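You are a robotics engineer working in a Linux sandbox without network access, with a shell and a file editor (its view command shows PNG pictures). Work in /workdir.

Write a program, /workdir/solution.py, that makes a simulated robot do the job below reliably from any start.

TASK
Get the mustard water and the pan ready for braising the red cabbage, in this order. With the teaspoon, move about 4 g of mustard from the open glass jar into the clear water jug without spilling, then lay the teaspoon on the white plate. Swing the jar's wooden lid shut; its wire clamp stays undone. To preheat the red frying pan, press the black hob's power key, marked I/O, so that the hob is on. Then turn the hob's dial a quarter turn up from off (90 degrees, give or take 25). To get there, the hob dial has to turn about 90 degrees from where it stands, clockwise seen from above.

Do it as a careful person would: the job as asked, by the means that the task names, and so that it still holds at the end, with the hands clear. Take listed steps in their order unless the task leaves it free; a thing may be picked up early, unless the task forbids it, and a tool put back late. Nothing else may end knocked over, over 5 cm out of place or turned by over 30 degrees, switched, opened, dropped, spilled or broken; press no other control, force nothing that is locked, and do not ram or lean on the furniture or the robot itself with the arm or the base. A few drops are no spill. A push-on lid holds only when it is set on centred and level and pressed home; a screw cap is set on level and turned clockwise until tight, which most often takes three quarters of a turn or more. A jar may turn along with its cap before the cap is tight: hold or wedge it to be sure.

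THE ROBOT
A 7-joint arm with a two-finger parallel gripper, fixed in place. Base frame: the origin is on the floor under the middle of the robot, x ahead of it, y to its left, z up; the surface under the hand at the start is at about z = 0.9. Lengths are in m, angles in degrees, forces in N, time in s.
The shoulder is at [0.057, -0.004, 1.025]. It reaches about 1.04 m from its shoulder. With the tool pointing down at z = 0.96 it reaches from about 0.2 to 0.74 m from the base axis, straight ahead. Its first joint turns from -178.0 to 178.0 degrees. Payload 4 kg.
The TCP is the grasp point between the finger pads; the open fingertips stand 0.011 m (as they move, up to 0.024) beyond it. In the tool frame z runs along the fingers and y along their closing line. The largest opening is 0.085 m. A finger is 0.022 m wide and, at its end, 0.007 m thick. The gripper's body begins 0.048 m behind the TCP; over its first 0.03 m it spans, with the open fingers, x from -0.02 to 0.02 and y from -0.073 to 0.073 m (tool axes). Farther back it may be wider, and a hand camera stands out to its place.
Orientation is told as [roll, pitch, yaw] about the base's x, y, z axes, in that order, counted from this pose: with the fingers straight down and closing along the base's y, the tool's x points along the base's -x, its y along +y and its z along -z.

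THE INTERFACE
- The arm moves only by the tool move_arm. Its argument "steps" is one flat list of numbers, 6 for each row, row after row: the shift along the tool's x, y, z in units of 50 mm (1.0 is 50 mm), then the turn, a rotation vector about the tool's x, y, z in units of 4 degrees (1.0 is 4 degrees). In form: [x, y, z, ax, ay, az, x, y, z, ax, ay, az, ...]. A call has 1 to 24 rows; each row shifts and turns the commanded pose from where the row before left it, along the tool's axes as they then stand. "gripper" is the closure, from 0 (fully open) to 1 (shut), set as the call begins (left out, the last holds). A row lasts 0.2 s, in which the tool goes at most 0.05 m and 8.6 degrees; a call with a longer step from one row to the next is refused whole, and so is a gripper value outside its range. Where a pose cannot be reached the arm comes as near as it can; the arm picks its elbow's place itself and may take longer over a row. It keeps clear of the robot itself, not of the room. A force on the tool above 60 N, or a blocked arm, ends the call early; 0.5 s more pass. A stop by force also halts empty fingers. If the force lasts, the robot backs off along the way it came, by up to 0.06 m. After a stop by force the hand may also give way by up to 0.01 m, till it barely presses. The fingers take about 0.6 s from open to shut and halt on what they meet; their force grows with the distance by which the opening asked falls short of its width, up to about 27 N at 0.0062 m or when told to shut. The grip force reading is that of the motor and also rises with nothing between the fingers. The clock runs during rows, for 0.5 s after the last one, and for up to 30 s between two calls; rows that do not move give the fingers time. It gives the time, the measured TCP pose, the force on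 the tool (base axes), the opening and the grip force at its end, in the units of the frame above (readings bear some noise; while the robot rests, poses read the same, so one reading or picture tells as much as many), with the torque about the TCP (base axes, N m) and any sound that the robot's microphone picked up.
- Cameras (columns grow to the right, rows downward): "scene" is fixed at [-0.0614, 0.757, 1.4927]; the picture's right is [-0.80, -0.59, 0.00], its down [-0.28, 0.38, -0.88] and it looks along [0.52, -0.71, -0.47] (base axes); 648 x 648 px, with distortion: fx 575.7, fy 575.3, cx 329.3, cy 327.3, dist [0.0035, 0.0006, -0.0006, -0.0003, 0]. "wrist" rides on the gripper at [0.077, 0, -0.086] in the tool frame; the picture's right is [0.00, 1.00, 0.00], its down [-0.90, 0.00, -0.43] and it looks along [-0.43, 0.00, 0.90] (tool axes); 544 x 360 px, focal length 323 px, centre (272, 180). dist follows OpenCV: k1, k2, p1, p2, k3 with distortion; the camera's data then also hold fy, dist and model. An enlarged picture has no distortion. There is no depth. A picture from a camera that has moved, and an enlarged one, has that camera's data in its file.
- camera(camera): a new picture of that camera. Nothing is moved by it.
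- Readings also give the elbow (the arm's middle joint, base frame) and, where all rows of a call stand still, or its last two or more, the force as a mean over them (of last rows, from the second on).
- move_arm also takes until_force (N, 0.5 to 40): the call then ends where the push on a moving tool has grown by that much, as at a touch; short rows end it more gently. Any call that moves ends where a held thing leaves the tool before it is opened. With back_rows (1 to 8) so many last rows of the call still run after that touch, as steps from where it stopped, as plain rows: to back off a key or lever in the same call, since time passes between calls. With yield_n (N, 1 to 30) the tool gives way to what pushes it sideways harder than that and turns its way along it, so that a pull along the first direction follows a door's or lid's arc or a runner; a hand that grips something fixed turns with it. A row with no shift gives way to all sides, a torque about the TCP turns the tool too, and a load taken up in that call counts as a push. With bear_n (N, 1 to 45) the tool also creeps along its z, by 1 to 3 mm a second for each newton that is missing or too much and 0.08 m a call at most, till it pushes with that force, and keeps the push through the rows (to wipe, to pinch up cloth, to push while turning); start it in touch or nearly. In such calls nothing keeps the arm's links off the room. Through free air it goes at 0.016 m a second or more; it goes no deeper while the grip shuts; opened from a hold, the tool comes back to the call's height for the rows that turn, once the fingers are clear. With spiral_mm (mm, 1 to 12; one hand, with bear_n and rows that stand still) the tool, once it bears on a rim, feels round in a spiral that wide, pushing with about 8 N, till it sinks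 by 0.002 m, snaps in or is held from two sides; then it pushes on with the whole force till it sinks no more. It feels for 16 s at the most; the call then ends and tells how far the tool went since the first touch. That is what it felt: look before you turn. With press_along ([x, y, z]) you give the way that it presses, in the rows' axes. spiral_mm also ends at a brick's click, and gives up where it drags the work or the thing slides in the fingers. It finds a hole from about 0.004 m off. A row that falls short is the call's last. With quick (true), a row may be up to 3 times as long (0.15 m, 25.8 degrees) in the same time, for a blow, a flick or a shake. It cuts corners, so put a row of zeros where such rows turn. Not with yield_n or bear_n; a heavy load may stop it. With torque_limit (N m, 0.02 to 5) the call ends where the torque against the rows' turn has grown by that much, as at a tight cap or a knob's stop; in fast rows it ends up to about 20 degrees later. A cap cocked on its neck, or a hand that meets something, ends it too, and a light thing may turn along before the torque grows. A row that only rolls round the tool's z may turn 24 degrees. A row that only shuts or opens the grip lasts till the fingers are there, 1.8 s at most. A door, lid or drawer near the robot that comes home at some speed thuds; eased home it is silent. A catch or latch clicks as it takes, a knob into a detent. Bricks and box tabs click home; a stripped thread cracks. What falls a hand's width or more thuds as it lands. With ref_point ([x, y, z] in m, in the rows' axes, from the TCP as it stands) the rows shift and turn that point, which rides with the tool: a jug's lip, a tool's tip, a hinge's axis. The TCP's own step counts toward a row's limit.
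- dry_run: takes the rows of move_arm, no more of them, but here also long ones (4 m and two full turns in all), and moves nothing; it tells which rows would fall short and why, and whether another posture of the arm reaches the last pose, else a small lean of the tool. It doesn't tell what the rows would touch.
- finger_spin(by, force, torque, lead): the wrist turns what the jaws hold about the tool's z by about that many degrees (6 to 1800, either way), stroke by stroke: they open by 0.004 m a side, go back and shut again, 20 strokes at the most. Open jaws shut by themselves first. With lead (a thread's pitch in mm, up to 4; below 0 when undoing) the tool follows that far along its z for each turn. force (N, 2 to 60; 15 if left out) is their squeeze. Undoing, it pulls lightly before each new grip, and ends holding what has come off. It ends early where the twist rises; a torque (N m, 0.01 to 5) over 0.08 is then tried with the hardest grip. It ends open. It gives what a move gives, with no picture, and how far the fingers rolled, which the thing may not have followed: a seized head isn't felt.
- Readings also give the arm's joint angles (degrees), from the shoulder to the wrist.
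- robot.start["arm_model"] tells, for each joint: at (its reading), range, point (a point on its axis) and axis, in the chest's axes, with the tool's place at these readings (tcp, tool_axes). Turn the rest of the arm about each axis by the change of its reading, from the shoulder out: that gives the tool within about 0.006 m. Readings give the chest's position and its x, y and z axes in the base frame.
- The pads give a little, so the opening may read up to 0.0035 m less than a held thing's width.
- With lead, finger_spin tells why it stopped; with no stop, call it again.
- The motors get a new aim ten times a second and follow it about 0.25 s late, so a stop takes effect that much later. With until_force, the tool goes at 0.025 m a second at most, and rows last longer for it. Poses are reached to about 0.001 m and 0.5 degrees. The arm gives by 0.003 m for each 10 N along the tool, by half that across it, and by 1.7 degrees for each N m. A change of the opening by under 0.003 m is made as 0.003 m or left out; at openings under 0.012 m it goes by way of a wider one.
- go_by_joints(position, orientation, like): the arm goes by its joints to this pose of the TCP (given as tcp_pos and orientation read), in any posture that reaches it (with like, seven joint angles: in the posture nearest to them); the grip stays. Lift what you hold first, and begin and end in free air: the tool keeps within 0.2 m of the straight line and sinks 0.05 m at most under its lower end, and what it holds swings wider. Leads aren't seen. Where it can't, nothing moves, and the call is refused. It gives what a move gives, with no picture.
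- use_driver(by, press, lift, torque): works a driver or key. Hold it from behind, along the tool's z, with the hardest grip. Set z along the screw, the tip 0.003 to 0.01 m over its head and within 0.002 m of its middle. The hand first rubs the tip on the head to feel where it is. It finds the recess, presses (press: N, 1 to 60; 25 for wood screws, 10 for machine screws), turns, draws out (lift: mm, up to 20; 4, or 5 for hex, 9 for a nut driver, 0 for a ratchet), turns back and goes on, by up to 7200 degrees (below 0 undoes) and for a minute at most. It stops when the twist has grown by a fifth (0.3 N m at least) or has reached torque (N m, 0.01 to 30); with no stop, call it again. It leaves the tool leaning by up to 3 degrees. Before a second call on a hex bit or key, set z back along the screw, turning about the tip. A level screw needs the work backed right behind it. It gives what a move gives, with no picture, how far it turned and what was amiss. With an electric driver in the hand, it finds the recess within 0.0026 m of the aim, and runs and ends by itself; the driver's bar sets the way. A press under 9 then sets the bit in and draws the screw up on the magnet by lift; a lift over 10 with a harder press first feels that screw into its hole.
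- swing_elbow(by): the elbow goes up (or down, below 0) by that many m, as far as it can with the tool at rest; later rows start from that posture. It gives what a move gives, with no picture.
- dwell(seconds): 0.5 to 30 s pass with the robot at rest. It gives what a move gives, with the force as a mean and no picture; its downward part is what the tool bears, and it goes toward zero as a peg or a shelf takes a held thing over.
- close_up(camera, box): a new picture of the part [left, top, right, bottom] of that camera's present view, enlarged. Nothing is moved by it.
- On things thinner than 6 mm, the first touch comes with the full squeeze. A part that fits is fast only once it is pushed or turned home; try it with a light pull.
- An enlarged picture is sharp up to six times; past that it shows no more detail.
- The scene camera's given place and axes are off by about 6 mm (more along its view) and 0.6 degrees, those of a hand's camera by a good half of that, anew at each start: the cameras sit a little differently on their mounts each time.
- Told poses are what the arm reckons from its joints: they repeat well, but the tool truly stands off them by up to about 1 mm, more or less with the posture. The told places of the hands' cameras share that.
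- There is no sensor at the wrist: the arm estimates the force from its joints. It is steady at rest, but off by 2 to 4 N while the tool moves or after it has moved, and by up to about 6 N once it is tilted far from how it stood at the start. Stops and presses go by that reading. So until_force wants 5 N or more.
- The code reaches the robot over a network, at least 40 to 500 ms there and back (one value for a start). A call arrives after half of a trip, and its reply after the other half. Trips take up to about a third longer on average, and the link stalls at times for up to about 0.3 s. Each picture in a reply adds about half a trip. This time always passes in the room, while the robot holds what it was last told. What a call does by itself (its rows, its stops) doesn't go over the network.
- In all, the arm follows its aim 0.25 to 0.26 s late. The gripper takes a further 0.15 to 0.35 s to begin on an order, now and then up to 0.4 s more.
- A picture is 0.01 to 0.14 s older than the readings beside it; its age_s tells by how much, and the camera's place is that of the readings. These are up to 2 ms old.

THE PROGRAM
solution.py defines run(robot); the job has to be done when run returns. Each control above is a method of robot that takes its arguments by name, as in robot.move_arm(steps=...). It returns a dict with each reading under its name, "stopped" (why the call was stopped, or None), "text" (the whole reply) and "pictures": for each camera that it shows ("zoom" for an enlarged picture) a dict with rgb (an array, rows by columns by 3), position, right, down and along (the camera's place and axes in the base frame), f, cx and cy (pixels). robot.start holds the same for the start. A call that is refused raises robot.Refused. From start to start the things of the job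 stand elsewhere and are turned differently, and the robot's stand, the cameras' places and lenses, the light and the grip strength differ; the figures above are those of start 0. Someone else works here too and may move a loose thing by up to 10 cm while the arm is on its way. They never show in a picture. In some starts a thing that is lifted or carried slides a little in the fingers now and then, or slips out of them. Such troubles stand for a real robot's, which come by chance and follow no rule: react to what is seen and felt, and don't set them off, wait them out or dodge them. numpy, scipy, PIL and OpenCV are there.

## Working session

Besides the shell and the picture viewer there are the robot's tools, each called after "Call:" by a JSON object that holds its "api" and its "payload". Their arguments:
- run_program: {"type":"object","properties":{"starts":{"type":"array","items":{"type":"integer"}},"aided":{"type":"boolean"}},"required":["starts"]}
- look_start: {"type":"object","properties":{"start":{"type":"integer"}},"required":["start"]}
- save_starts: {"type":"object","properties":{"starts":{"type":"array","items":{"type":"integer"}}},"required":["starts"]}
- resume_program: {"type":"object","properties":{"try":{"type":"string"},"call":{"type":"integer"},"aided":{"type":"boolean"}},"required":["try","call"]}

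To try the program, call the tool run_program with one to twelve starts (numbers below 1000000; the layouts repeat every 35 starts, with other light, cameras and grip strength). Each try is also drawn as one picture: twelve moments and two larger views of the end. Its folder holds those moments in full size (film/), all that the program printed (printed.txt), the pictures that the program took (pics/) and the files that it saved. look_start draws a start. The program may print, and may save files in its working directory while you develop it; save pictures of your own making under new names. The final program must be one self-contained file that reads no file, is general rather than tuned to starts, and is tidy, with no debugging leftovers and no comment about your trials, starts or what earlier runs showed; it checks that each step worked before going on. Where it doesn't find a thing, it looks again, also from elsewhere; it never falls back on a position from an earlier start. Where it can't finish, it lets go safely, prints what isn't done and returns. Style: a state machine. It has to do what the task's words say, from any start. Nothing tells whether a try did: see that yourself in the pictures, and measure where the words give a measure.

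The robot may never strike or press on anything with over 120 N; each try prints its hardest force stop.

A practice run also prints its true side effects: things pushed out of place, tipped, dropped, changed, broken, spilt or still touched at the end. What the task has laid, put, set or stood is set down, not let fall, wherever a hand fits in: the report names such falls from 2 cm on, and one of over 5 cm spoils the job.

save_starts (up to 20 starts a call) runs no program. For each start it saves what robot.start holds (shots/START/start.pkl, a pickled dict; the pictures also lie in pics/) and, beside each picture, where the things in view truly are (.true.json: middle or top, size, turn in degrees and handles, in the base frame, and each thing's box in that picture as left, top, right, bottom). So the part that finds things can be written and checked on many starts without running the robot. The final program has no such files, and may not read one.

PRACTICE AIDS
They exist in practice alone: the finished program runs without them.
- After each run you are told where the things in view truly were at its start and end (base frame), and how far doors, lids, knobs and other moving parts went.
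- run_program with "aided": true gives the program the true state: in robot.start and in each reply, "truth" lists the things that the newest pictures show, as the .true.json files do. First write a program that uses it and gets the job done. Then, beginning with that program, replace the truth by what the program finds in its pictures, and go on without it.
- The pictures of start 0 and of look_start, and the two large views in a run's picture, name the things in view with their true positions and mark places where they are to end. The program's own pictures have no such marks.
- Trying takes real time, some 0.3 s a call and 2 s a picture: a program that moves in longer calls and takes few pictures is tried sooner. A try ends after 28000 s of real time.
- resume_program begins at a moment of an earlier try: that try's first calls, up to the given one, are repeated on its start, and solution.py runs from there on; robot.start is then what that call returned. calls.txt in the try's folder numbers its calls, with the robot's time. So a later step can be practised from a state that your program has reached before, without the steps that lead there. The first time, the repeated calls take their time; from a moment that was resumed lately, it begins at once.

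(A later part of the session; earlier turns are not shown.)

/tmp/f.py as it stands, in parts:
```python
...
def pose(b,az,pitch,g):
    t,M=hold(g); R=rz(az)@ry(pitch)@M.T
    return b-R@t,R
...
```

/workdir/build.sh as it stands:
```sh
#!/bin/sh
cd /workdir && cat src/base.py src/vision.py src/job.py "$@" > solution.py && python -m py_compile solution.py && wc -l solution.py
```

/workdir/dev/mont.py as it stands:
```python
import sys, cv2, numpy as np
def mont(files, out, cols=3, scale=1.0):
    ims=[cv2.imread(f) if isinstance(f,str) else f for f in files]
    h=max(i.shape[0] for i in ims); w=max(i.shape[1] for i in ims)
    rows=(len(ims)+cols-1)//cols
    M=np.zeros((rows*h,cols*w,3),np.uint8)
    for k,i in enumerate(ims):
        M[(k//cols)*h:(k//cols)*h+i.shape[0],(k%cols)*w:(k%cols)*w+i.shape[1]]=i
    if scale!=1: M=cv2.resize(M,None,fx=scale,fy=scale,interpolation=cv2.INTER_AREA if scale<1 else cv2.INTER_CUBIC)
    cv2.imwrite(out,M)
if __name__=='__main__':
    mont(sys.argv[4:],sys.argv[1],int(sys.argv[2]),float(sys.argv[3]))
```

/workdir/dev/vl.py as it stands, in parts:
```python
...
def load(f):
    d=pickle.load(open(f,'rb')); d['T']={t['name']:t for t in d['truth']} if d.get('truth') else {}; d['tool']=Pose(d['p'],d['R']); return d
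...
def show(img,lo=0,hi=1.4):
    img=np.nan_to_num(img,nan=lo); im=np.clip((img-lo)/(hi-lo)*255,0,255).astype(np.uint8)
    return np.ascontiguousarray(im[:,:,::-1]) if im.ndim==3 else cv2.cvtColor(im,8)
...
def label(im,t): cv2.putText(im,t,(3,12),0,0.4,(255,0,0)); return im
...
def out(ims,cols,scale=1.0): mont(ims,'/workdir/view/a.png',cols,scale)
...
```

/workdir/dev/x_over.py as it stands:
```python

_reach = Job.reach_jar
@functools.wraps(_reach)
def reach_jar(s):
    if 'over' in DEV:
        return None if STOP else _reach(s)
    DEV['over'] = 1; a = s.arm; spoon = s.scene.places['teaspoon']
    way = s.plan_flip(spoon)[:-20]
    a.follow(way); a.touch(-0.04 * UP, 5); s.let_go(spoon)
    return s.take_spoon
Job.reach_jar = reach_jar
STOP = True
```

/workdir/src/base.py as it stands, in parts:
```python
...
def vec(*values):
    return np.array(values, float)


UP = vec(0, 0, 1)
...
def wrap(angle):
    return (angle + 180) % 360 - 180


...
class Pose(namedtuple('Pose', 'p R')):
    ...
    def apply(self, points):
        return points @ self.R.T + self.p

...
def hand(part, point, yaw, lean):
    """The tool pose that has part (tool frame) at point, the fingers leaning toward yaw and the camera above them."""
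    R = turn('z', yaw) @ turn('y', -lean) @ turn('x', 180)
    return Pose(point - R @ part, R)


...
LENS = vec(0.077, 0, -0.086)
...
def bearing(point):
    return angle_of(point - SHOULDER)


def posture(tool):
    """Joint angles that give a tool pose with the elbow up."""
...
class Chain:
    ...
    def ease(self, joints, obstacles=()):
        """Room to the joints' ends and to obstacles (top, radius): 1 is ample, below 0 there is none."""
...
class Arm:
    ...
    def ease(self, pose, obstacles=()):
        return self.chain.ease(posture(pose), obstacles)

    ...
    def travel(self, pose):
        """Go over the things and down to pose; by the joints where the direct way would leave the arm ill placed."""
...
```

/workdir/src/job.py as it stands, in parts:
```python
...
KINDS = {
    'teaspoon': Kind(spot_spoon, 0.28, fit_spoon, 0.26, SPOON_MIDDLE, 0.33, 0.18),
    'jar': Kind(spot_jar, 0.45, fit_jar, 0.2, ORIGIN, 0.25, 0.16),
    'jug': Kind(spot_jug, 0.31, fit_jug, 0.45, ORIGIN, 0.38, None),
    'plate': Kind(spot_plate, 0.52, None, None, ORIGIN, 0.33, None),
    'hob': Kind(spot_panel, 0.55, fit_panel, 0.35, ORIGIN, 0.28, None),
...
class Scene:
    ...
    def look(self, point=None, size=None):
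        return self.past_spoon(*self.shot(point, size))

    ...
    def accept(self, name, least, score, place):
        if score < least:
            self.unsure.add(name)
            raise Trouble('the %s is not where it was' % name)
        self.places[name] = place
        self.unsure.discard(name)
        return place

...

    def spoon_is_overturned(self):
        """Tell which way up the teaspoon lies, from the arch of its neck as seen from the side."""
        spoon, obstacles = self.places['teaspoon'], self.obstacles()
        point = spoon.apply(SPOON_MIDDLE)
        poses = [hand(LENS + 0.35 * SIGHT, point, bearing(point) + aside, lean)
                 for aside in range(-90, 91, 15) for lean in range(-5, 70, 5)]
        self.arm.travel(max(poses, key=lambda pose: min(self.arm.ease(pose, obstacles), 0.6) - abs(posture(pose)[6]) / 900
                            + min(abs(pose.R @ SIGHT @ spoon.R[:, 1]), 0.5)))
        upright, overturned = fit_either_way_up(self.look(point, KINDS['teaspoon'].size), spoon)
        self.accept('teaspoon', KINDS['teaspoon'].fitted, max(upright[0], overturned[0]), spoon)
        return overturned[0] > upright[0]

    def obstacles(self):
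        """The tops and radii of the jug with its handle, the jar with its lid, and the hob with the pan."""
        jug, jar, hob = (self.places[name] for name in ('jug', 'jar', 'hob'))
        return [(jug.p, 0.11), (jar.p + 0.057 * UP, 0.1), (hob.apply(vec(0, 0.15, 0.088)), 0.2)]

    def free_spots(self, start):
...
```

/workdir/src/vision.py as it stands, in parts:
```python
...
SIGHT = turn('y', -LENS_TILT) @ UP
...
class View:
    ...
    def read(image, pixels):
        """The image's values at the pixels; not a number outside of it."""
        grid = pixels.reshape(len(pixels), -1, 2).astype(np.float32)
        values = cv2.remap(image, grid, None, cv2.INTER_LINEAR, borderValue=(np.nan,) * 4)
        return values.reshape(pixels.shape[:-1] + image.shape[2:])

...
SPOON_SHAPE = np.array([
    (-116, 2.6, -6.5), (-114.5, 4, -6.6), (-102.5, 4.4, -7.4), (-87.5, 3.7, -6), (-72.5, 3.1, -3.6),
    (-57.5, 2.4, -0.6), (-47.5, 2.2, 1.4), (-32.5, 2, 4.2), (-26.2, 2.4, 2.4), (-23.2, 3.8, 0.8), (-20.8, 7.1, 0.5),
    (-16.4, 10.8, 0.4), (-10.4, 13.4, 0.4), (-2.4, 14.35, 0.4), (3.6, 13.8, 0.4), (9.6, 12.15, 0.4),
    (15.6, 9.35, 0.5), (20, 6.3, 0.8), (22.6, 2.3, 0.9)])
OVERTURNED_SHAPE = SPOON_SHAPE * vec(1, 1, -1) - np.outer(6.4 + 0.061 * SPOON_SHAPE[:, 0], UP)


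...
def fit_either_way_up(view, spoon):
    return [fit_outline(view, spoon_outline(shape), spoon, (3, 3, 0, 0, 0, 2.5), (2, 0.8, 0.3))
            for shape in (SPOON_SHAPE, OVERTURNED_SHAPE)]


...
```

View /workdir/view/a.png

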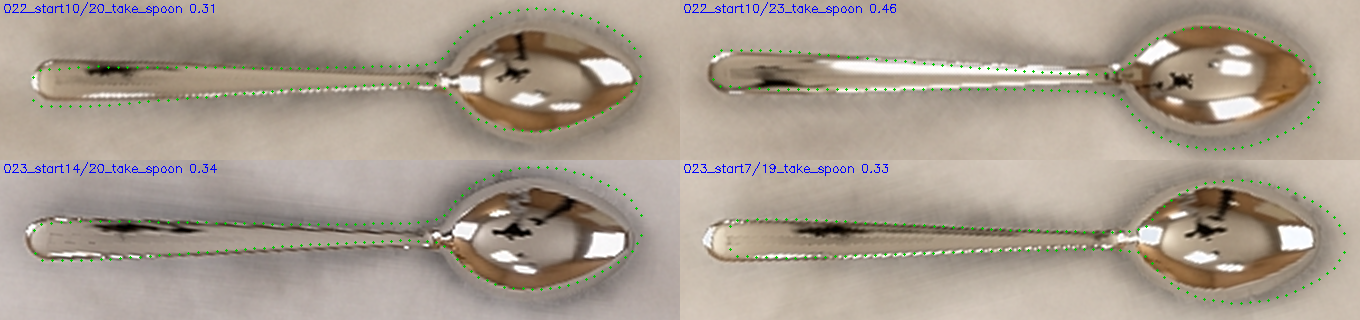

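```bash
cd /workdir && python - <<'EOF'
def sub(s,a,b):
    assert s.count(a)==1,(s.count(a),a); return s.replace(a,b)
p='src/vision.py'; s=open(p).read()
s=sub(s,'''OVERTURNED_SHAPE = SPOON_SHAPE * vec(1, 1, -1) - np.outer(6.4 + 0.061 * SPOON_SHAPE[:, 0], UP)
''','''# The same when it lies overturned, on its neck and its tip; the foot of the dome mirrors the counter and does not show.
OVERTURNED_SHAPE = np.array([
    (-116, 2.6, 7.2), (-114.5, 4, 7.2), (-102.5, 4.4, 7.3), (-87.5, 3.7, 4.9), (-72.5, 3.1, 1.6), (-57.5, 2.4, -2.3),
    (-47.5, 2.2, -4.9), (-32.5, 2, -8.6), (-26.2, 2.4, -7.2), (-22, 3.4, -5.2), (-18.3, 6.2, -3.1), (-14.4, 9.5, -3.3),
    (-9.2, 11.8, -3.7), (-2.1, 12.6, -4.2), (3.2, 12.1, -4.5), (8.4, 10.7, -4.9), (13.7, 8.2, -5.4), (17.6, 5.5, -5.9),
    (19.9, 2, -6.2)])
''')
open(p,'w').write(s)
p='src/job.py'; s=open(p).read()
a=s.index("    def spoon_is_overturned"); b=s.index("    def obstacles")
s=s[:a]+'''    def spoon_is_overturned(self):
        """Tell which way up the teaspoon lies: the outline that, seen from the side, agrees with the view from above."""
        kind, spoon, obstacles = KINDS['teaspoon'], self.places['teaspoon'], self.obstacles()
        point = spoon.apply(kind.middle)

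        def worth(pose):
            sideways = abs(pose.R @ SIGHT @ spoon.R[:, 1])
            return min(self.arm.ease(pose, obstacles), 0.6) + min(sideways, 0.5) - abs(posture(pose)[6]) / 900

        self.arm.travel(max((hand(LENS + 0.35 * SIGHT, point, bearing(point) + aside, lean)
                             for aside in range(-90, 91, 15) for lean in range(-5, 70, 5)), key=worth))
        fits = fit_either_way_up(self.look(point, kind.size), spoon)
        upright, overturned = (score - 0.03 * abs(wrap(pose.yaw - spoon.yaw)) for score, pose in fits)
        self.accept('teaspoon', kind.fitted, max(upright, overturned), spoon)
        return overturned > upright

'''+s[b:]
open(p,'w').write(s)
EOF
sed -i 's/STOP = True/STOP = False/' dev/x_over.py; awk 'length>120{print FILENAME": "FNR": "$0}' src/*.py; ./build.sh dev/hook.py dev/x_over.py
```

```text
src/job.py: 142:         """Tell which way up the teaspoon lies: the outline that, seen from the side, agrees with the view from above."""
1542 solution.py
```

Call:
{"api": "run_program", "payload": {"starts": [13,14,19,11], "aided": true}}

```text
start 13: the program ran to its end; ended at 360 s after 177 calls; force stops 0; side effects: none; picture: runs/024_start13/film.png
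truly, at the start (base frame, m): teaspoon middle [0.442, 0.438, 0.907], turned 131.0 degrees; clip-top mustard jar middle [0.7, 0.451, 0.957], turned -76.0 degrees; water jug middle [0.344, 0.25, 0.972], turned -99.0 degrees; side plate middle [0.472, -0.204, 0.91], turned -84.0 degrees; wooden jar lid middle [0.72, 0.372, 1.022], turned to 125.0 degrees (shut 0.0, open 125.0); hob power key middle [0.637, -0.045, 0.952], slid to -0.0 (shut 0.0, open 0.002); hob dial middle [0.637, -0.235, 0.965], turned to 0.0 degrees (shut 0.0, open 235.0)
truly, at the end (base frame, m): teaspoon middle [0.473, -0.202, 0.913], turned 70.0 degrees; clip-top mustard jar middle [0.7, 0.451, 0.957], turned -76.0 degrees; water jug middle [0.344, 0.25, 0.972], turned -99.0 degrees; side plate middle [0.472, -0.204, 0.91], turned -84.0 degrees; wooden jar lid middle [0.7, 0.45, 1.021], turned to -0.0 degrees (shut 0.0, open 125.0); hob power key middle [0.637, -0.045, 0.952], slid to -0.0 (shut 0.0, open 0.002); hob dial middle [0.637, -0.235, 0.965], turned to 90.4 degrees (shut 0.0, open 235.0); red frying pan middle [0.796, -0.239, 0.995], turned -108.0 degrees; glass hob middle [0.785, -0.15, 0.926], turned -90.0 degrees; silicone turner middle [0.698, 0.085, 0.908], turned 180.0 degrees; linen drawer middle [0.456, -0.227, 0.768], slid to 0.0 (shut 0.0, open 0.34)
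truly, parts that move: wooden jar lid turns from 0 (shut) to 125 (open) degrees: 125 at the start, -0 to 125 on the way, -0 at the end; hob power key slides from 0 (shut) to 2 (open) mm: -0 at the start, -0 to 1 on the way, -0 at the end; hob dial turns from 0 (shut) to 235 (open) degrees: 0 at the start, 0 to 90.4 on the way, 90.4 at the end; wire clamp lever turns from 0 (shut) to 155 (open) degrees: 155 at the start, 153 to 155 on the way, 153 at the end; wire clamp loop turns from 0 (shut) to 235 (open) degrees: 235 at the start, 235 to 235 on the way, 235 at the end; wire clamp bow slides from 0 (shut) to 9 (open) mm: -0 at the start, -0 to -0 on the way, -0 at the end; utensil drawer slides from 0 (shut) to 340 (open) mm: 0 at the start, 0 to 0 on the way, 0 at the end; linen drawer slides from 0 (shut) to 340 (open) mm: 0 at the start, 0 to 0 on the way, 0 at the end
All done.

start 14: the program ran to its end; ended at 488 s after 255 calls; force stops 0; side effects: teaspoon was dropped, not set down; teaspoon was let fall 9 cm into its place; picture: runs/024_start14/film.png
truly, at the start (base frame, m): teaspoon middle [0.27, 0.29, 0.907], turned 101.0 degrees; clip-top mustard jar middle [0.65, 0.351, 0.957], turned -76.0 degrees; water jug middle [0.34, 0.099, 0.972], turned -19.0 degrees; side plate middle [0.425, -0.316, 0.91], turned 177.0 degrees; wooden jar lid middle [0.67, 0.272, 1.022], turned to 125.0 degrees (shut 0.0, open 125.0); hob power key middle [0.587, -0.145, 0.952], slid to -0.0 (shut 0.0, open 0.002); hob dial middle [0.587, -0.335, 0.965], turned to 0.0 degrees (shut 0.0, open 235.0)
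truly, at the end (base frame, m): teaspoon middle [0.647, 0.349, 0.971], turned 62.0 degrees; clip-top mustard jar middle [0.65, 0.351, 0.957], turned -76.0 degrees; water jug middle [0.34, 0.099, 0.972], turned -19.0 degrees; side plate middle [0.425, -0.316, 0.91], turned 177.0 degrees; wooden jar lid middle [0.67, 0.272, 1.022], turned to 125.0 degrees (shut 0.0, open 125.0); hob power key middle [0.587, -0.145, 0.952], slid to -0.0 (shut 0.0, open 0.002); hob dial middle [0.587, -0.335, 0.965], turned to 0.0 degrees (shut 0.0, open 235.0); olive oil bottle middle [0.895, -0.51, 1.032], turned 90.0 degrees; red frying pan middle [0.746, -0.339, 0.995], turned -108.0 degrees; glass hob plug middle [1.015, -0.58, 0.978], turned -90.0 degrees; glass hob cord middle [0.975, -0.477, 0.909]; glass hob middle [0.735, -0.25, 0.926], turned -90.0 degrees
truly, parts that move: wooden jar lid turns from 0 (shut) to 125 (open) degrees: 125 at the start, 125 to 125 on the way, 125 at the end; hob power key slides from 0 (shut) to 2 (open) mm: -0 at the start, -0 to -0 on the way, -0 at the end; hob dial turns from 0 (shut) to 235 (open) degrees: 0 at the start, 0 to 0 on the way, 0 at the end; wire clamp lever turns from 0 (shut) to 155 (open) degrees: 155 at the start, 150.7 to 155 on the way, 150.7 at the end; wire clamp loop turns from 0 (shut) to 235 (open) degrees: 235 at the start, 235 to 235 on the way, 235 at the end; wire clamp bow slides from 0 (shut) to 9 (open) mm: -0 at the start, -0 to -0 on the way, -0 at the end; utensil drawer slides from 0 (shut) to 340 (open) mm: 0 at the start, 0 to 0 on the way, 0 at the end; linen drawer slides from 0 (shut) to 340 (open) mm: 0 at the start, 0 to 0 on the way, 0 at the end
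take_spoon: the teaspoon is not where it was
take_spoon: the teaspoon is not where it was
take_spoon: the teaspoon is not where it was
take_spoon: the teaspoon is not where it was
take_spoon: the teaspoon is not where it was
take_spoon: the teaspoon is not where it was
scoop: the teaspoon is not in the fingers
take_spoon: the teaspoon is nowhere to be seen
take_spoon: the teaspoon is nowhere to be seen
Not done: the mustard is not in the jug; the teaspoon is not on the plate; the jar is not shut; the hob is not on; the dial is not turned up.

start 19: the program ran to its end; ended at 339 s after 181 calls; force stops 0; side effects: teaspoon is still touched; picture: runs/024_start19/film.png
truly, at the start (base frame, m): teaspoon middle [0.334, 0.43, 0.907], turned 120.0 degrees; clip-top mustard jar middle [0.65, 0.351, 0.957], turned -76.0 degrees; water jug middle [0.328, 0.143, 0.972], turned 162.0 degrees; side plate middle [0.411, -0.188, 0.91], turned -106.0 degrees; wooden jar lid middle [0.67, 0.272, 1.022], turned to 125.0 degrees (shut 0.0, open 125.0); hob power key middle [0.587, -0.145, 0.952], slid to -0.0 (shut 0.0, open 0.002); hob dial middle [0.587, -0.335, 0.965], turned to 0.0 degrees (shut 0.0, open 235.0); silicone turner middle [0.647, -0.015, 0.908], turned -180.0 degrees
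truly, at the end (base frame, m): teaspoon middle [0.352, 0.405, 1.078], turned -176.0 degrees; clip-top mustard jar middle [0.65, 0.351, 0.957], turned -76.0 degrees; water jug middle [0.328, 0.143, 0.972], turned 162.0 degrees; side plate middle [0.411, -0.188, 0.91], turned -106.0 degrees; wooden jar lid middle [0.67, 0.272, 1.022], turned to 125.0 degrees (shut 0.0, open 125.0); hob power key middle [0.587, -0.145, 0.952], slid to -0.0 (shut 0.0, open 0.002); hob dial middle [0.587, -0.335, 0.965], turned to 0.0 degrees (shut 0.0, open 235.0); wire clamp bow middle [0.63, 0.427, 1.007], slid to -0.0 (shut 0.0, open 0.009); wire clamp lever middle [0.637, 0.401, 1.017], turned to 155.0 degrees (shut 0.0, open 155.0); wire clamp loop middle [0.634, 0.413, 1.006], turned to 235.0 degrees (shut 0.0, open 235.0); heap of mustard middle [0.595, 0.294, 0.927]; little mustard dish middle [0.595, 0.293, 0.918], turned -92.0 degrees; burlap cloth middle [0.664, 0.329, 0.901], its own corners [[0.467, 0.436, 0.901], [0.617, 0.109, 0.901], [0.862, 0.222, 0.901], [0.715, 0.55, 0.901]], 100% lying open; frankfurter sausage middle [0.65, 0.247, 0.927]; utensil drawer middle [0.406, 0.25, 0.768], slid to 0.0 (shut 0.0, open 0.34); hot dog bun middle [0.656, 0.24, 0.931]
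truly, parts that move: wooden jar lid turns from 0 (shut) to 125 (open) degrees: 125 at the start, 125 to 125 on the way, 125 at the end; hob power key slides from 0 (shut) to 2 (open) mm: -0 at the start, -0 to -0 on the way, -0 at the end; hob dial turns from 0 (shut) to 235 (open) degrees: 0 at the start, 0 to 0 on the way, 0 at the end; wire clamp lever turns from 0 (shut) to 155 (open) degrees: 155 at the start, 155 to 155 on the way, 155 at the end; wire clamp loop turns from 0 (shut) to 235 (open) degrees: 235 at the start, 235 to 235 on the way, 235 at the end; wire clamp bow slides from 0 (shut) to 9 (open) mm: -0 at the start, -0 to -0 on the way, -0 at the end; utensil drawer slides from 0 (shut) to 340 (open) mm: 0 at the start, 0 to 0 on the way, 0 at the end; linen drawer slides from 0 (shut) to 340 (open) mm: 0 at the start, 0 to 0 on the way, 0 at the end
reach_jar: the arm did not get there: stopped in row 10: the held thing left the tool; the commanded pose is now the measured one
take_spoon: the arm did not get there: stopped in row 4: the held thing left the tool; the commanded pose is now the measured one
scoop: the teaspoon does not show in the fingers
reach_jar: the teaspoon does not show in the fingers
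reach_jar: the teaspoon does not show in the fingers
reach_jar: the teaspoon does not show in the fingers
reach_jar: the teaspoon does not show in the fingers
reach_jar: the teaspoon does not show in the fingers
reach_jar: the teaspoon does not show in the fingers
reach_jar: the teaspoon does not show in the fingers
reach_jar: the teaspoon does not show in the fingers
reach_jar: the teaspoon does not show in the fingers
reach_jar: the teaspoon does not show in the fingers
lay_spoon: the teaspoon does not show in the fingers
put_spoon_back: the arm did not get there: it fell short
recover: the arm did not get there: it fell short
Not done: the mustard is not in the jug; the teaspoon is not on the plate; the jar is not shut; the hob is not on; the dial is not turned up.

start 11: the program ran to its end; ended at 293 s after 163 calls; force stops 0; side effects: none; picture: runs/024_start11/film.png
truly, at the start (base frame, m): teaspoon middle [0.435, 0.257, 0.907], turned -21.0 degrees; clip-top mustard jar middle [0.7, 0.301, 0.957], turned -76.0 degrees; water jug middle [0.343, -0.015, 0.972], turned -101.0 degrees; side plate middle [0.437, -0.247, 0.91], turned -99.0 degrees; wooden jar lid middle [0.72, 0.222, 1.022], turned to 125.0 degrees (shut 0.0, open 125.0); hob power key middle [0.637, -0.195, 0.952], slid to -0.0 (shut 0.0, open 0.002); hob dial middle [0.637, -0.385, 0.965], turned to 0.0 degrees (shut 0.0, open 235.0)
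truly, at the end (base frame, m): teaspoon middle [0.438, -0.247, 0.913], turned 50.0 degrees; clip-top mustard jar middle [0.7, 0.301, 0.957], turned -76.0 degrees; water jug middle [0.343, -0.015, 0.972], turned -101.0 degrees; side plate middle [0.437, -0.247, 0.91], turned -99.0 degrees; wooden jar lid middle [0.7, 0.3, 1.022], turned to -0.0 degrees (shut 0.0, open 125.0); hob power key middle [0.637, -0.195, 0.952], slid to -0.0 (shut 0.0, open 0.002); hob dial middle [0.637, -0.385, 0.965], turned to 89.9 degrees (shut 0.0, open 235.0); red frying pan middle [0.796, -0.389, 0.995], turned -108.0 degrees; glass hob middle [0.785, -0.3, 0.926], turned -90.0 degrees; silicone turner middle [0.697, -0.065, 0.908], turned 180.0 degrees; red cabbage shred middle [0.963, -0.059, 0.954], turned -123.0 degrees
truly, parts that move: wooden jar lid turns from 0 (shut) to 125 (open) degrees: 125 at the start, -0 to 125 on the way, -0 at the end; hob power key slides from 0 (shut) to 2 (open) mm: -0 at the start, -0 to 0.8 on the way, -0 at the end; hob dial turns from 0 (shut) to 235 (open) degrees: 0 at the start, 0 to 89.9 on the way, 89.9 at the end; wire clamp lever turns from 0 (shut) to 155 (open) degrees: 155 at the start, 153.2 to 155 on the way, 153.2 at the end; wire clamp bow slides from 0 (shut) to 9 (open) mm: -0 at the start, -0 to -0 on the way, -0 at the end; wire clamp loop turns from 0 (shut) to 235 (open) degrees: 235 at the start, 235 to 235 on the way, 235 at the end
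All done.
```

```bash
cd /workdir && python dev/summ.py 024 | grep -v TROUBLE; grep -h "either" runs/024*/log.txt | awk '$7>0.25' | cut -c1-100 | tr '\n' ';' | sed 's/  either//g; s/along [-0-9.]* //g'; echo; grep -n "STATE\|TROUBLE\|fit_held\|mustard_in" runs/024_start14/log.txt | cut -c1-150 | sed -n 1,70p | grep -v recover
```

```text
024_start11 LTTFTRSSCPYyJjhKhDh 3.1 3.7 0.0 d-8 d88 corner -64..-63 joints 6
    s:spoon 0.52/89 s:jar 0.66/6 s:jug 0.50/2 s:plate 0.70/2 s:panel 0.66/4 f:jug 0.81/1 f:jar 0.41/2 open 0.65/2 f:spoon 0.40/88 f:held 0.51/2 f:shut 0.64/2 f:panel 0.63/1
024_start13 LTTFTUTRSCPYyJjhKhDh 3.8 0.0 d-6 d90 corner -63..-62 joints 9
    s:spoon 0.44/70 s:jar 0.57/2 s:jug 0.76/2 s:plate 0.74/3 s:panel 0.77/2 f:jug 0.66/0 f:jar 0.41/1 open 0.67/0 f:spoon 0.33/71 f:held 0.50/3 f:shut 0.63/2 f:panel 0.55/1
024_start14 LTUTTFT!T!T!T!T!T!TRSS!T!T!X! 2.7 corner -64..-60 joints 16
    s:spoon 0.12/1031 s:jar 0.77/5 s:jug 0.54/2 s:plate 0.91/2 s:panel 0.82/3 f:jug 0.93/2 f:jar 0.35/2 open 0.67/2 f:spoon 0.19/682 f:held 0.38/12
024_start19 LTUT!TUTFT!TRS!R!R!R!R!R!R!R!R!R!R!XYB!  corner -68..-54 joints 10
    s:spoon 0.47/93 s:jar 0.75/1 s:jug 0.50/2 s:plate 0.91/3 s:panel 0.77/1 f:jug 0.92/2 f:jar 0.35/0 open 0.68/0 f:spoon 0.37/93 f:held 0.04/44
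      REFUSED go_by_joints it found no way there; nothing moved
 up 0.51 over 0.29 side 0.48 tilt 0; up 0.35 over 0.45 side 0.50 tilt 176; up 0.52 over 0.28 side 0.50 tilt 0; up 0.53 over 0.30 side 0.48 tilt 0; up 0.24 over 0.39 side 0.49 tilt 176; up 0.55 over 0.33 side 0.46 tilt 5; up 0.49 over 0.31 side 0.42 tilt 0; up 0.42 over 0.45 side 0.47 tilt 176; up 0.27 over 0.24 side 0.42 tilt 18; up 0.28 over 0.22 side 0.41 tilt 18; up 0.28 over 0.30 side 0.41 tilt 18; up 0.27 over 0.29 side 0.41 tilt 18; up 0.27 over 0.28 side 0.41 tilt 18; up 0.27 over 0.25 side 0.41 tilt 18; up 0.34 over 0.25 side 0.41 tilt 18; up 0.48 over 0.36 side 0.39 tilt 0; up 0.35 over 0.40 side 0.39 tilt 176; up 0.53 over 0.34 side 0.39 tilt 5; up 0.54 over 0.32 side 0.39 tilt 18;
1:STATE look_around t 0.0
33:STATE take_spoon t 41.7
40:STATE turn_spoon t 45.4
58:STATE take_spoon t 72.7
80:  fit_held_spoon 0.64 [0.2446 0.3856 0.9485] 146.9 err [-1.5  0.7 -1.1] -0.1 hold [26.4 -0.2 75.5] pitch 0.7 corner -63.2 (0.5s)
87:STATE take_spoon t 118.4
100:STATE flip_spoon t 130.2
115:STATE take_spoon t 161.4
125:TROUBLE take_spoon Trouble('the teaspoon is not where it was')
129:STATE take_spoon t 173.0
139:TROUBLE take_spoon Trouble('the teaspoon is not where it was')
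143:STATE take_spoon t 182.5
153:TROUBLE take_spoon Trouble('the teaspoon is not where it was')
157:STATE take_spoon t 191.7
167:TROUBLE take_spoon Trouble('the teaspoon is not where it was')
171:STATE take_spoon t 200.8
181:TROUBLE take_spoon Trouble('the teaspoon is not where it was')
185:STATE take_spoon t 210.1
195:TROUBLE take_spoon Trouble('the teaspoon is not where it was')
199:STATE take_spoon t 219.3
220:  fit_held_spoon 0.38 [0.2991 0.3572 0.9475] 148.7 err [-3.3  2.4 11.9] -0.3 hold [26.1 -2.  76.5] pitch 1.6 corner -63.9 (0.5s)
221:STATE reach_jar t 240.4
225:  fit_held_spoon 0.46 [0.6493 0.3482 1.1027] 41.0 err [ 1.2 -1.   2.6] -0.0 hold [26.7 -1.6 71.3] pitch 36.6 corner -59.8 (0.5s)
228:STATE scoop t 248.5
231:  fit_held_spoon 0.51 [0.6504 0.3489 1.0448] 41.2 err [ 1.2 -0.6 -0.7] 1.2 hold [25.5 -2.3 74.7] pitch 39.8 corner -62.0 (0.5s)
240:  fit_held_spoon 0.50 [0.6519 0.3504 1.0435] 41.0 err [4.2 2.3 9.5] 1.0 hold [25.  -2.5 77.4] pitch 1.1 corner -64.0 (0.5s)
241:  mustard_in_bowl 2.730054521905089
242:STATE scoop t 264.6
244:TROUBLE scoop Trouble('the teaspoon is not in the fingers')
248:STATE take_spoon t 271.9
309:TROUBLE take_spoon Trouble('the teaspoon is nowhere to be seen')
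313:STATE take_spoon t 373.7
373:TROUBLE take_spoon Trouble('the teaspoon is nowhere to be seen')
378:STATE give_up t 484.4
```

```bash
cd /workdir && sed -n '100,114p;205,246p' runs/024_start14/log.txt | grep -v "either\|dwel" | cut -c1-135; cd dev; cat > t56.py <<'EOF'
from vl import *
ims=[]
for a in sys.argv[2:]:
    f=glob.glob('/workdir/runs/%s/%s_*.pkl'%(sys.argv[1],a))[0]; d=load(f); t=d['T']['teaspoon']; print(a,t['centre'],t['yaw'],t['tilt'],t.get('foot_top_z'),'teaspoon' in d['fresh'])
    ims.append(label(np.ascontiguousarray(d['pic']['rgb'][:,:,::-1]),f[14:]))
out(ims,3,0.85)
EOF
ls ../runs/024_start14/*.pkl | sed -n 22,52p | xargs -n1 basename | tr '\n' ' '
```

```text
STATE flip_spoon t 130.2
    move t 135.6 [0.3806, 0.3031, 0.9629] q [8, 50, -14, 76, -33, 95, 136] w 0.0852 F [1.0, 0.1, -0.2]  
  pic 22_flip_spoon 0.18
  fit_spoon 0.53 [0.2874 0.3624 0.9096] 147.9 err [-77.2  48.1] -179.1  (0.3s)
    move t 138.0 [0.3818, 0.3029, 0.9303] q [8, 53, -14, 77, -33, 92, 137] w 0.0255 F [1.0, 0.3, 0.2]  
    move t 140.0 [0.3826, 0.3031, 0.9216] q [8, 54, -14, 77, -32, 91, 138] w 0.0255 F [1.3, 1.1, 0.8] stopped in row 7: the force on th
    move t 141.0 [0.3826, 0.303, 0.9238] q [8, 53, -14, 77, -32, 91, 138] w 0.0255 F [2.0, 0.3, -0.4]  
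    move t 143.0 [0.3826, 0.303, 0.9237] q [8, 53, -14, 77, -32, 91, 138] w 0.0093 F [2.1, 0.4, -0.5]  
    move t 148.9 [0.3593, 0.3168, 1.0289] q [20, 44, 6, 77, -48, 108, 12] w 0.0093 F [1.5, 2.1, -0.2]  
    move t 154.3 [0.387, 0.3, 0.9598] q [24, 40, 9, 81, -37, 92, -38] w 0.0093 F [0.8, 0.3, 1.9]  
    move t 156.1 [0.392, 0.2957, 0.9348] q [29, 37, 11, 85, -33, 83, -39] w 0.0087 F [1.5, 1.9, 3.3]  
    move t 158.2 [0.3924, 0.2957, 0.9341] q [29, 38, 11, 84, -33, 83, -39] w 0.0255 F [1.5, -0.2, -0.1]  
    move t 159.6 [0.3925, 0.2961, 0.964] q [29, 36, 11, 82, -32, 87, -41] w 0.0255 F [1.6, -1.9, -2.1]  
    move t 161.4 [0.3925, 0.2957, 1.1111] q [28, 30, 10, 64, -32, 107, -54] w 0.0852 F [0.5, 1.9, -1.3]  
  fit_spoon 0.44 [0.302  0.3551 0.9096] 147.2 err [0.  0.8] -0.8  (0.3s)
    move t 224.8 [0.3902, 0.386, 1.1396] q [50, 27, 3, 52, -1, 99, 1] w 0.0852 F [-0.3, -0.8, -1.5]  
  pic 43_take_spoon 0.18
    move t 230.7 [0.3672, 0.3124, 0.9623] q [13, 47, -7, 80, -38, 95, 139] w 0.0852 F [1.4, 1.5, 0.0]  
    move t 231.5 [0.3672, 0.3123, 0.9626] q [13, 47, -7, 80, -38, 94, 139] w 0.0852 F [1.9, 1.4, 0.1]  
  pic 44_take_spoon 0.18
  fit_spoon 0.37 [0.3013 0.3581 0.9096] 146.3 err [-0.8  3.7] -1.7  (0.3s)
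    move t 234.0 [0.3659, 0.3154, 0.9303] q [13, 50, -7, 82, -38, 91, 141] w 0.0255 F [1.2, 0.9, -0.6]  
    move t 236.0 [0.3661, 0.3151, 0.9214] q [13, 51, -7, 82, -38, 90, 141] w 0.0255 F [0.6, 0.5, -0.3] stopped in row 7: the force on t
    move t 237.0 [0.3658, 0.3154, 0.9237] q [13, 51, -7, 82, -38, 90, 141] w 0.0255 F [1.8, 0.8, -0.9]  
    move t 239.0 [0.3658, 0.3153, 0.9236] q [13, 51, -7, 82, -38, 90, 141] w 0.0069 F [1.8, 0.7, -0.9]  
    move t 240.4 [0.3663, 0.315, 0.9632] q [12, 47, -8, 80, -38, 93, 138] w 0.0069 F [1.7, -0.9, -1.5]  
  pic 45_take_spoon 0.08
  fit_held_spoon 0.38 [0.2991 0.3572 0.9475] 148.7 err [-3.3  2.4 11.9] -0.3 hold [26.1 -2.  76.5] pitch 1.6 corner -63.9 (0.5s)
STATE reach_jar t 240.4
    move t 243.7 [0.3661, 0.315, 1.1697] q [6, 29, -14, 73, -46, 104, 136] w 0.0069 F [2.3, 0.4, -1.6]  
    move t 248.5 [0.6078, 0.3153, 1.1575] q [34, 27, 10, 54, -7, 74, 16] w 0.0069 F [1.5, 0.2, -1.4]  
  pic 46_reach_jar 0.08
  fit_held_spoon 0.46 [0.6493 0.3482 1.1027] 41.0 err [ 1.2 -1.   2.6] -0.0 hold [26.7 -1.6 71.3] pitch 36.6 corner -59.8 (0.5s)
  pic 47_reach_jar 0.16
  fit_jar 0.35 [0.6497 0.3489 1.013 ] -75.5 err [-0.3 -2.1] 0.0  (0.0s)
STATE scoop t 248.5
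    move t 251.1 [0.6093, 0.3172, 1.1043] q [37, 28, 12, 62, -6, 66, 17] w 0.0069 F [-0.2, -1.5, -1.9]  
  pic 48_scoop 0.08
  fit_held_spoon 0.51 [0.6504 0.3489 1.0448] 41.2 err [ 1.2 -0.6 -0.7] 1.2 hold [25.5 -2.3 74.7] pitch 39.8 corner -62.0 (0.5s)
  pic 49_scoop 0.16
  fit_jar 0.68 [0.6504 0.3493 1.013 ] -75.5 err [ 0.4 -1.7] 0.0  (0.1s)
    move t 253.0 [0.6066, 0.3176, 1.1053] q [38, 26, 12, 66, -4, 62, 17] w 0.0069 F [1.8, -0.2, -0.2]  
    move t 256.0 [0.6151, 0.3236, 1.0534] q [38, 31, 12, 66, -4, 61, 17] w 0.0069 F [0.3, -0.5, 0.0]  
    move t 263.0 [0.5884, 0.3015, 1.0584] q [1, 19, -31, 119, -11, -18, 29] w 0.0063 F [1.2, -0.4, -2.7]  
  pic 50_scoop 0.08
  fit_held_spoon 0.50 [0.6519 0.3504 1.0435] 41.0 err [4.2 2.3 9.5] 1.0 hold [25.  -2.5 77.4] pitch 1.1 corner -64.0 (0.5s)
  mustard_in_bowl 2.730054521905089
STATE scoop t 264.6
    move t 267.7 [0.6048, 0.3179, 1.1071] q [42, 25, 16, 69, -3, 59, 19] w 0.0027 F [0.1, -0.1, -0.8]  
TROUBLE scoop Trouble('the teaspoon is not in the fingers')
STATE recover t 267.7
    move t 269.7 [0.6048, 0.3178, 1.107] q [42, 25, 16, 69, -3, 59, 19] w 0.0201 F [0.0, -0.1, -0.5]  
22_flip_spoon.pkl 23_take_spoon.pkl 24_take_spoon.pkl 25_take_spoon.pkl 26_take_spoon.pkl 27_take_spoon.pkl 28_take_spoon.pkl 29_take_spoon.pkl 30_take_spoon.pkl 31_take_spoon.pkl 32_take_spoon.pkl 33_take_spoon.pkl 34_take_spoon.pkl 35_take_spoon.pkl 36_take_spoon.pkl 37_take_spoon.pkl 38_take_spoon.pkl 39_take_spoon.pkl 40_take_spoon.pkl 41_take_spoon.pkl 42_take_spoon.pkl 43_take_spoon.pkl 44_take_spoon.pkl 45_take_spoon.pkl 46_reach_jar.pkl 47_reach_jar.pkl 48_scoop.pkl 49_scoop.pkl 50_scoop.pkl 51_take_spoon.pkl 52_take_spoon.pkl 
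```

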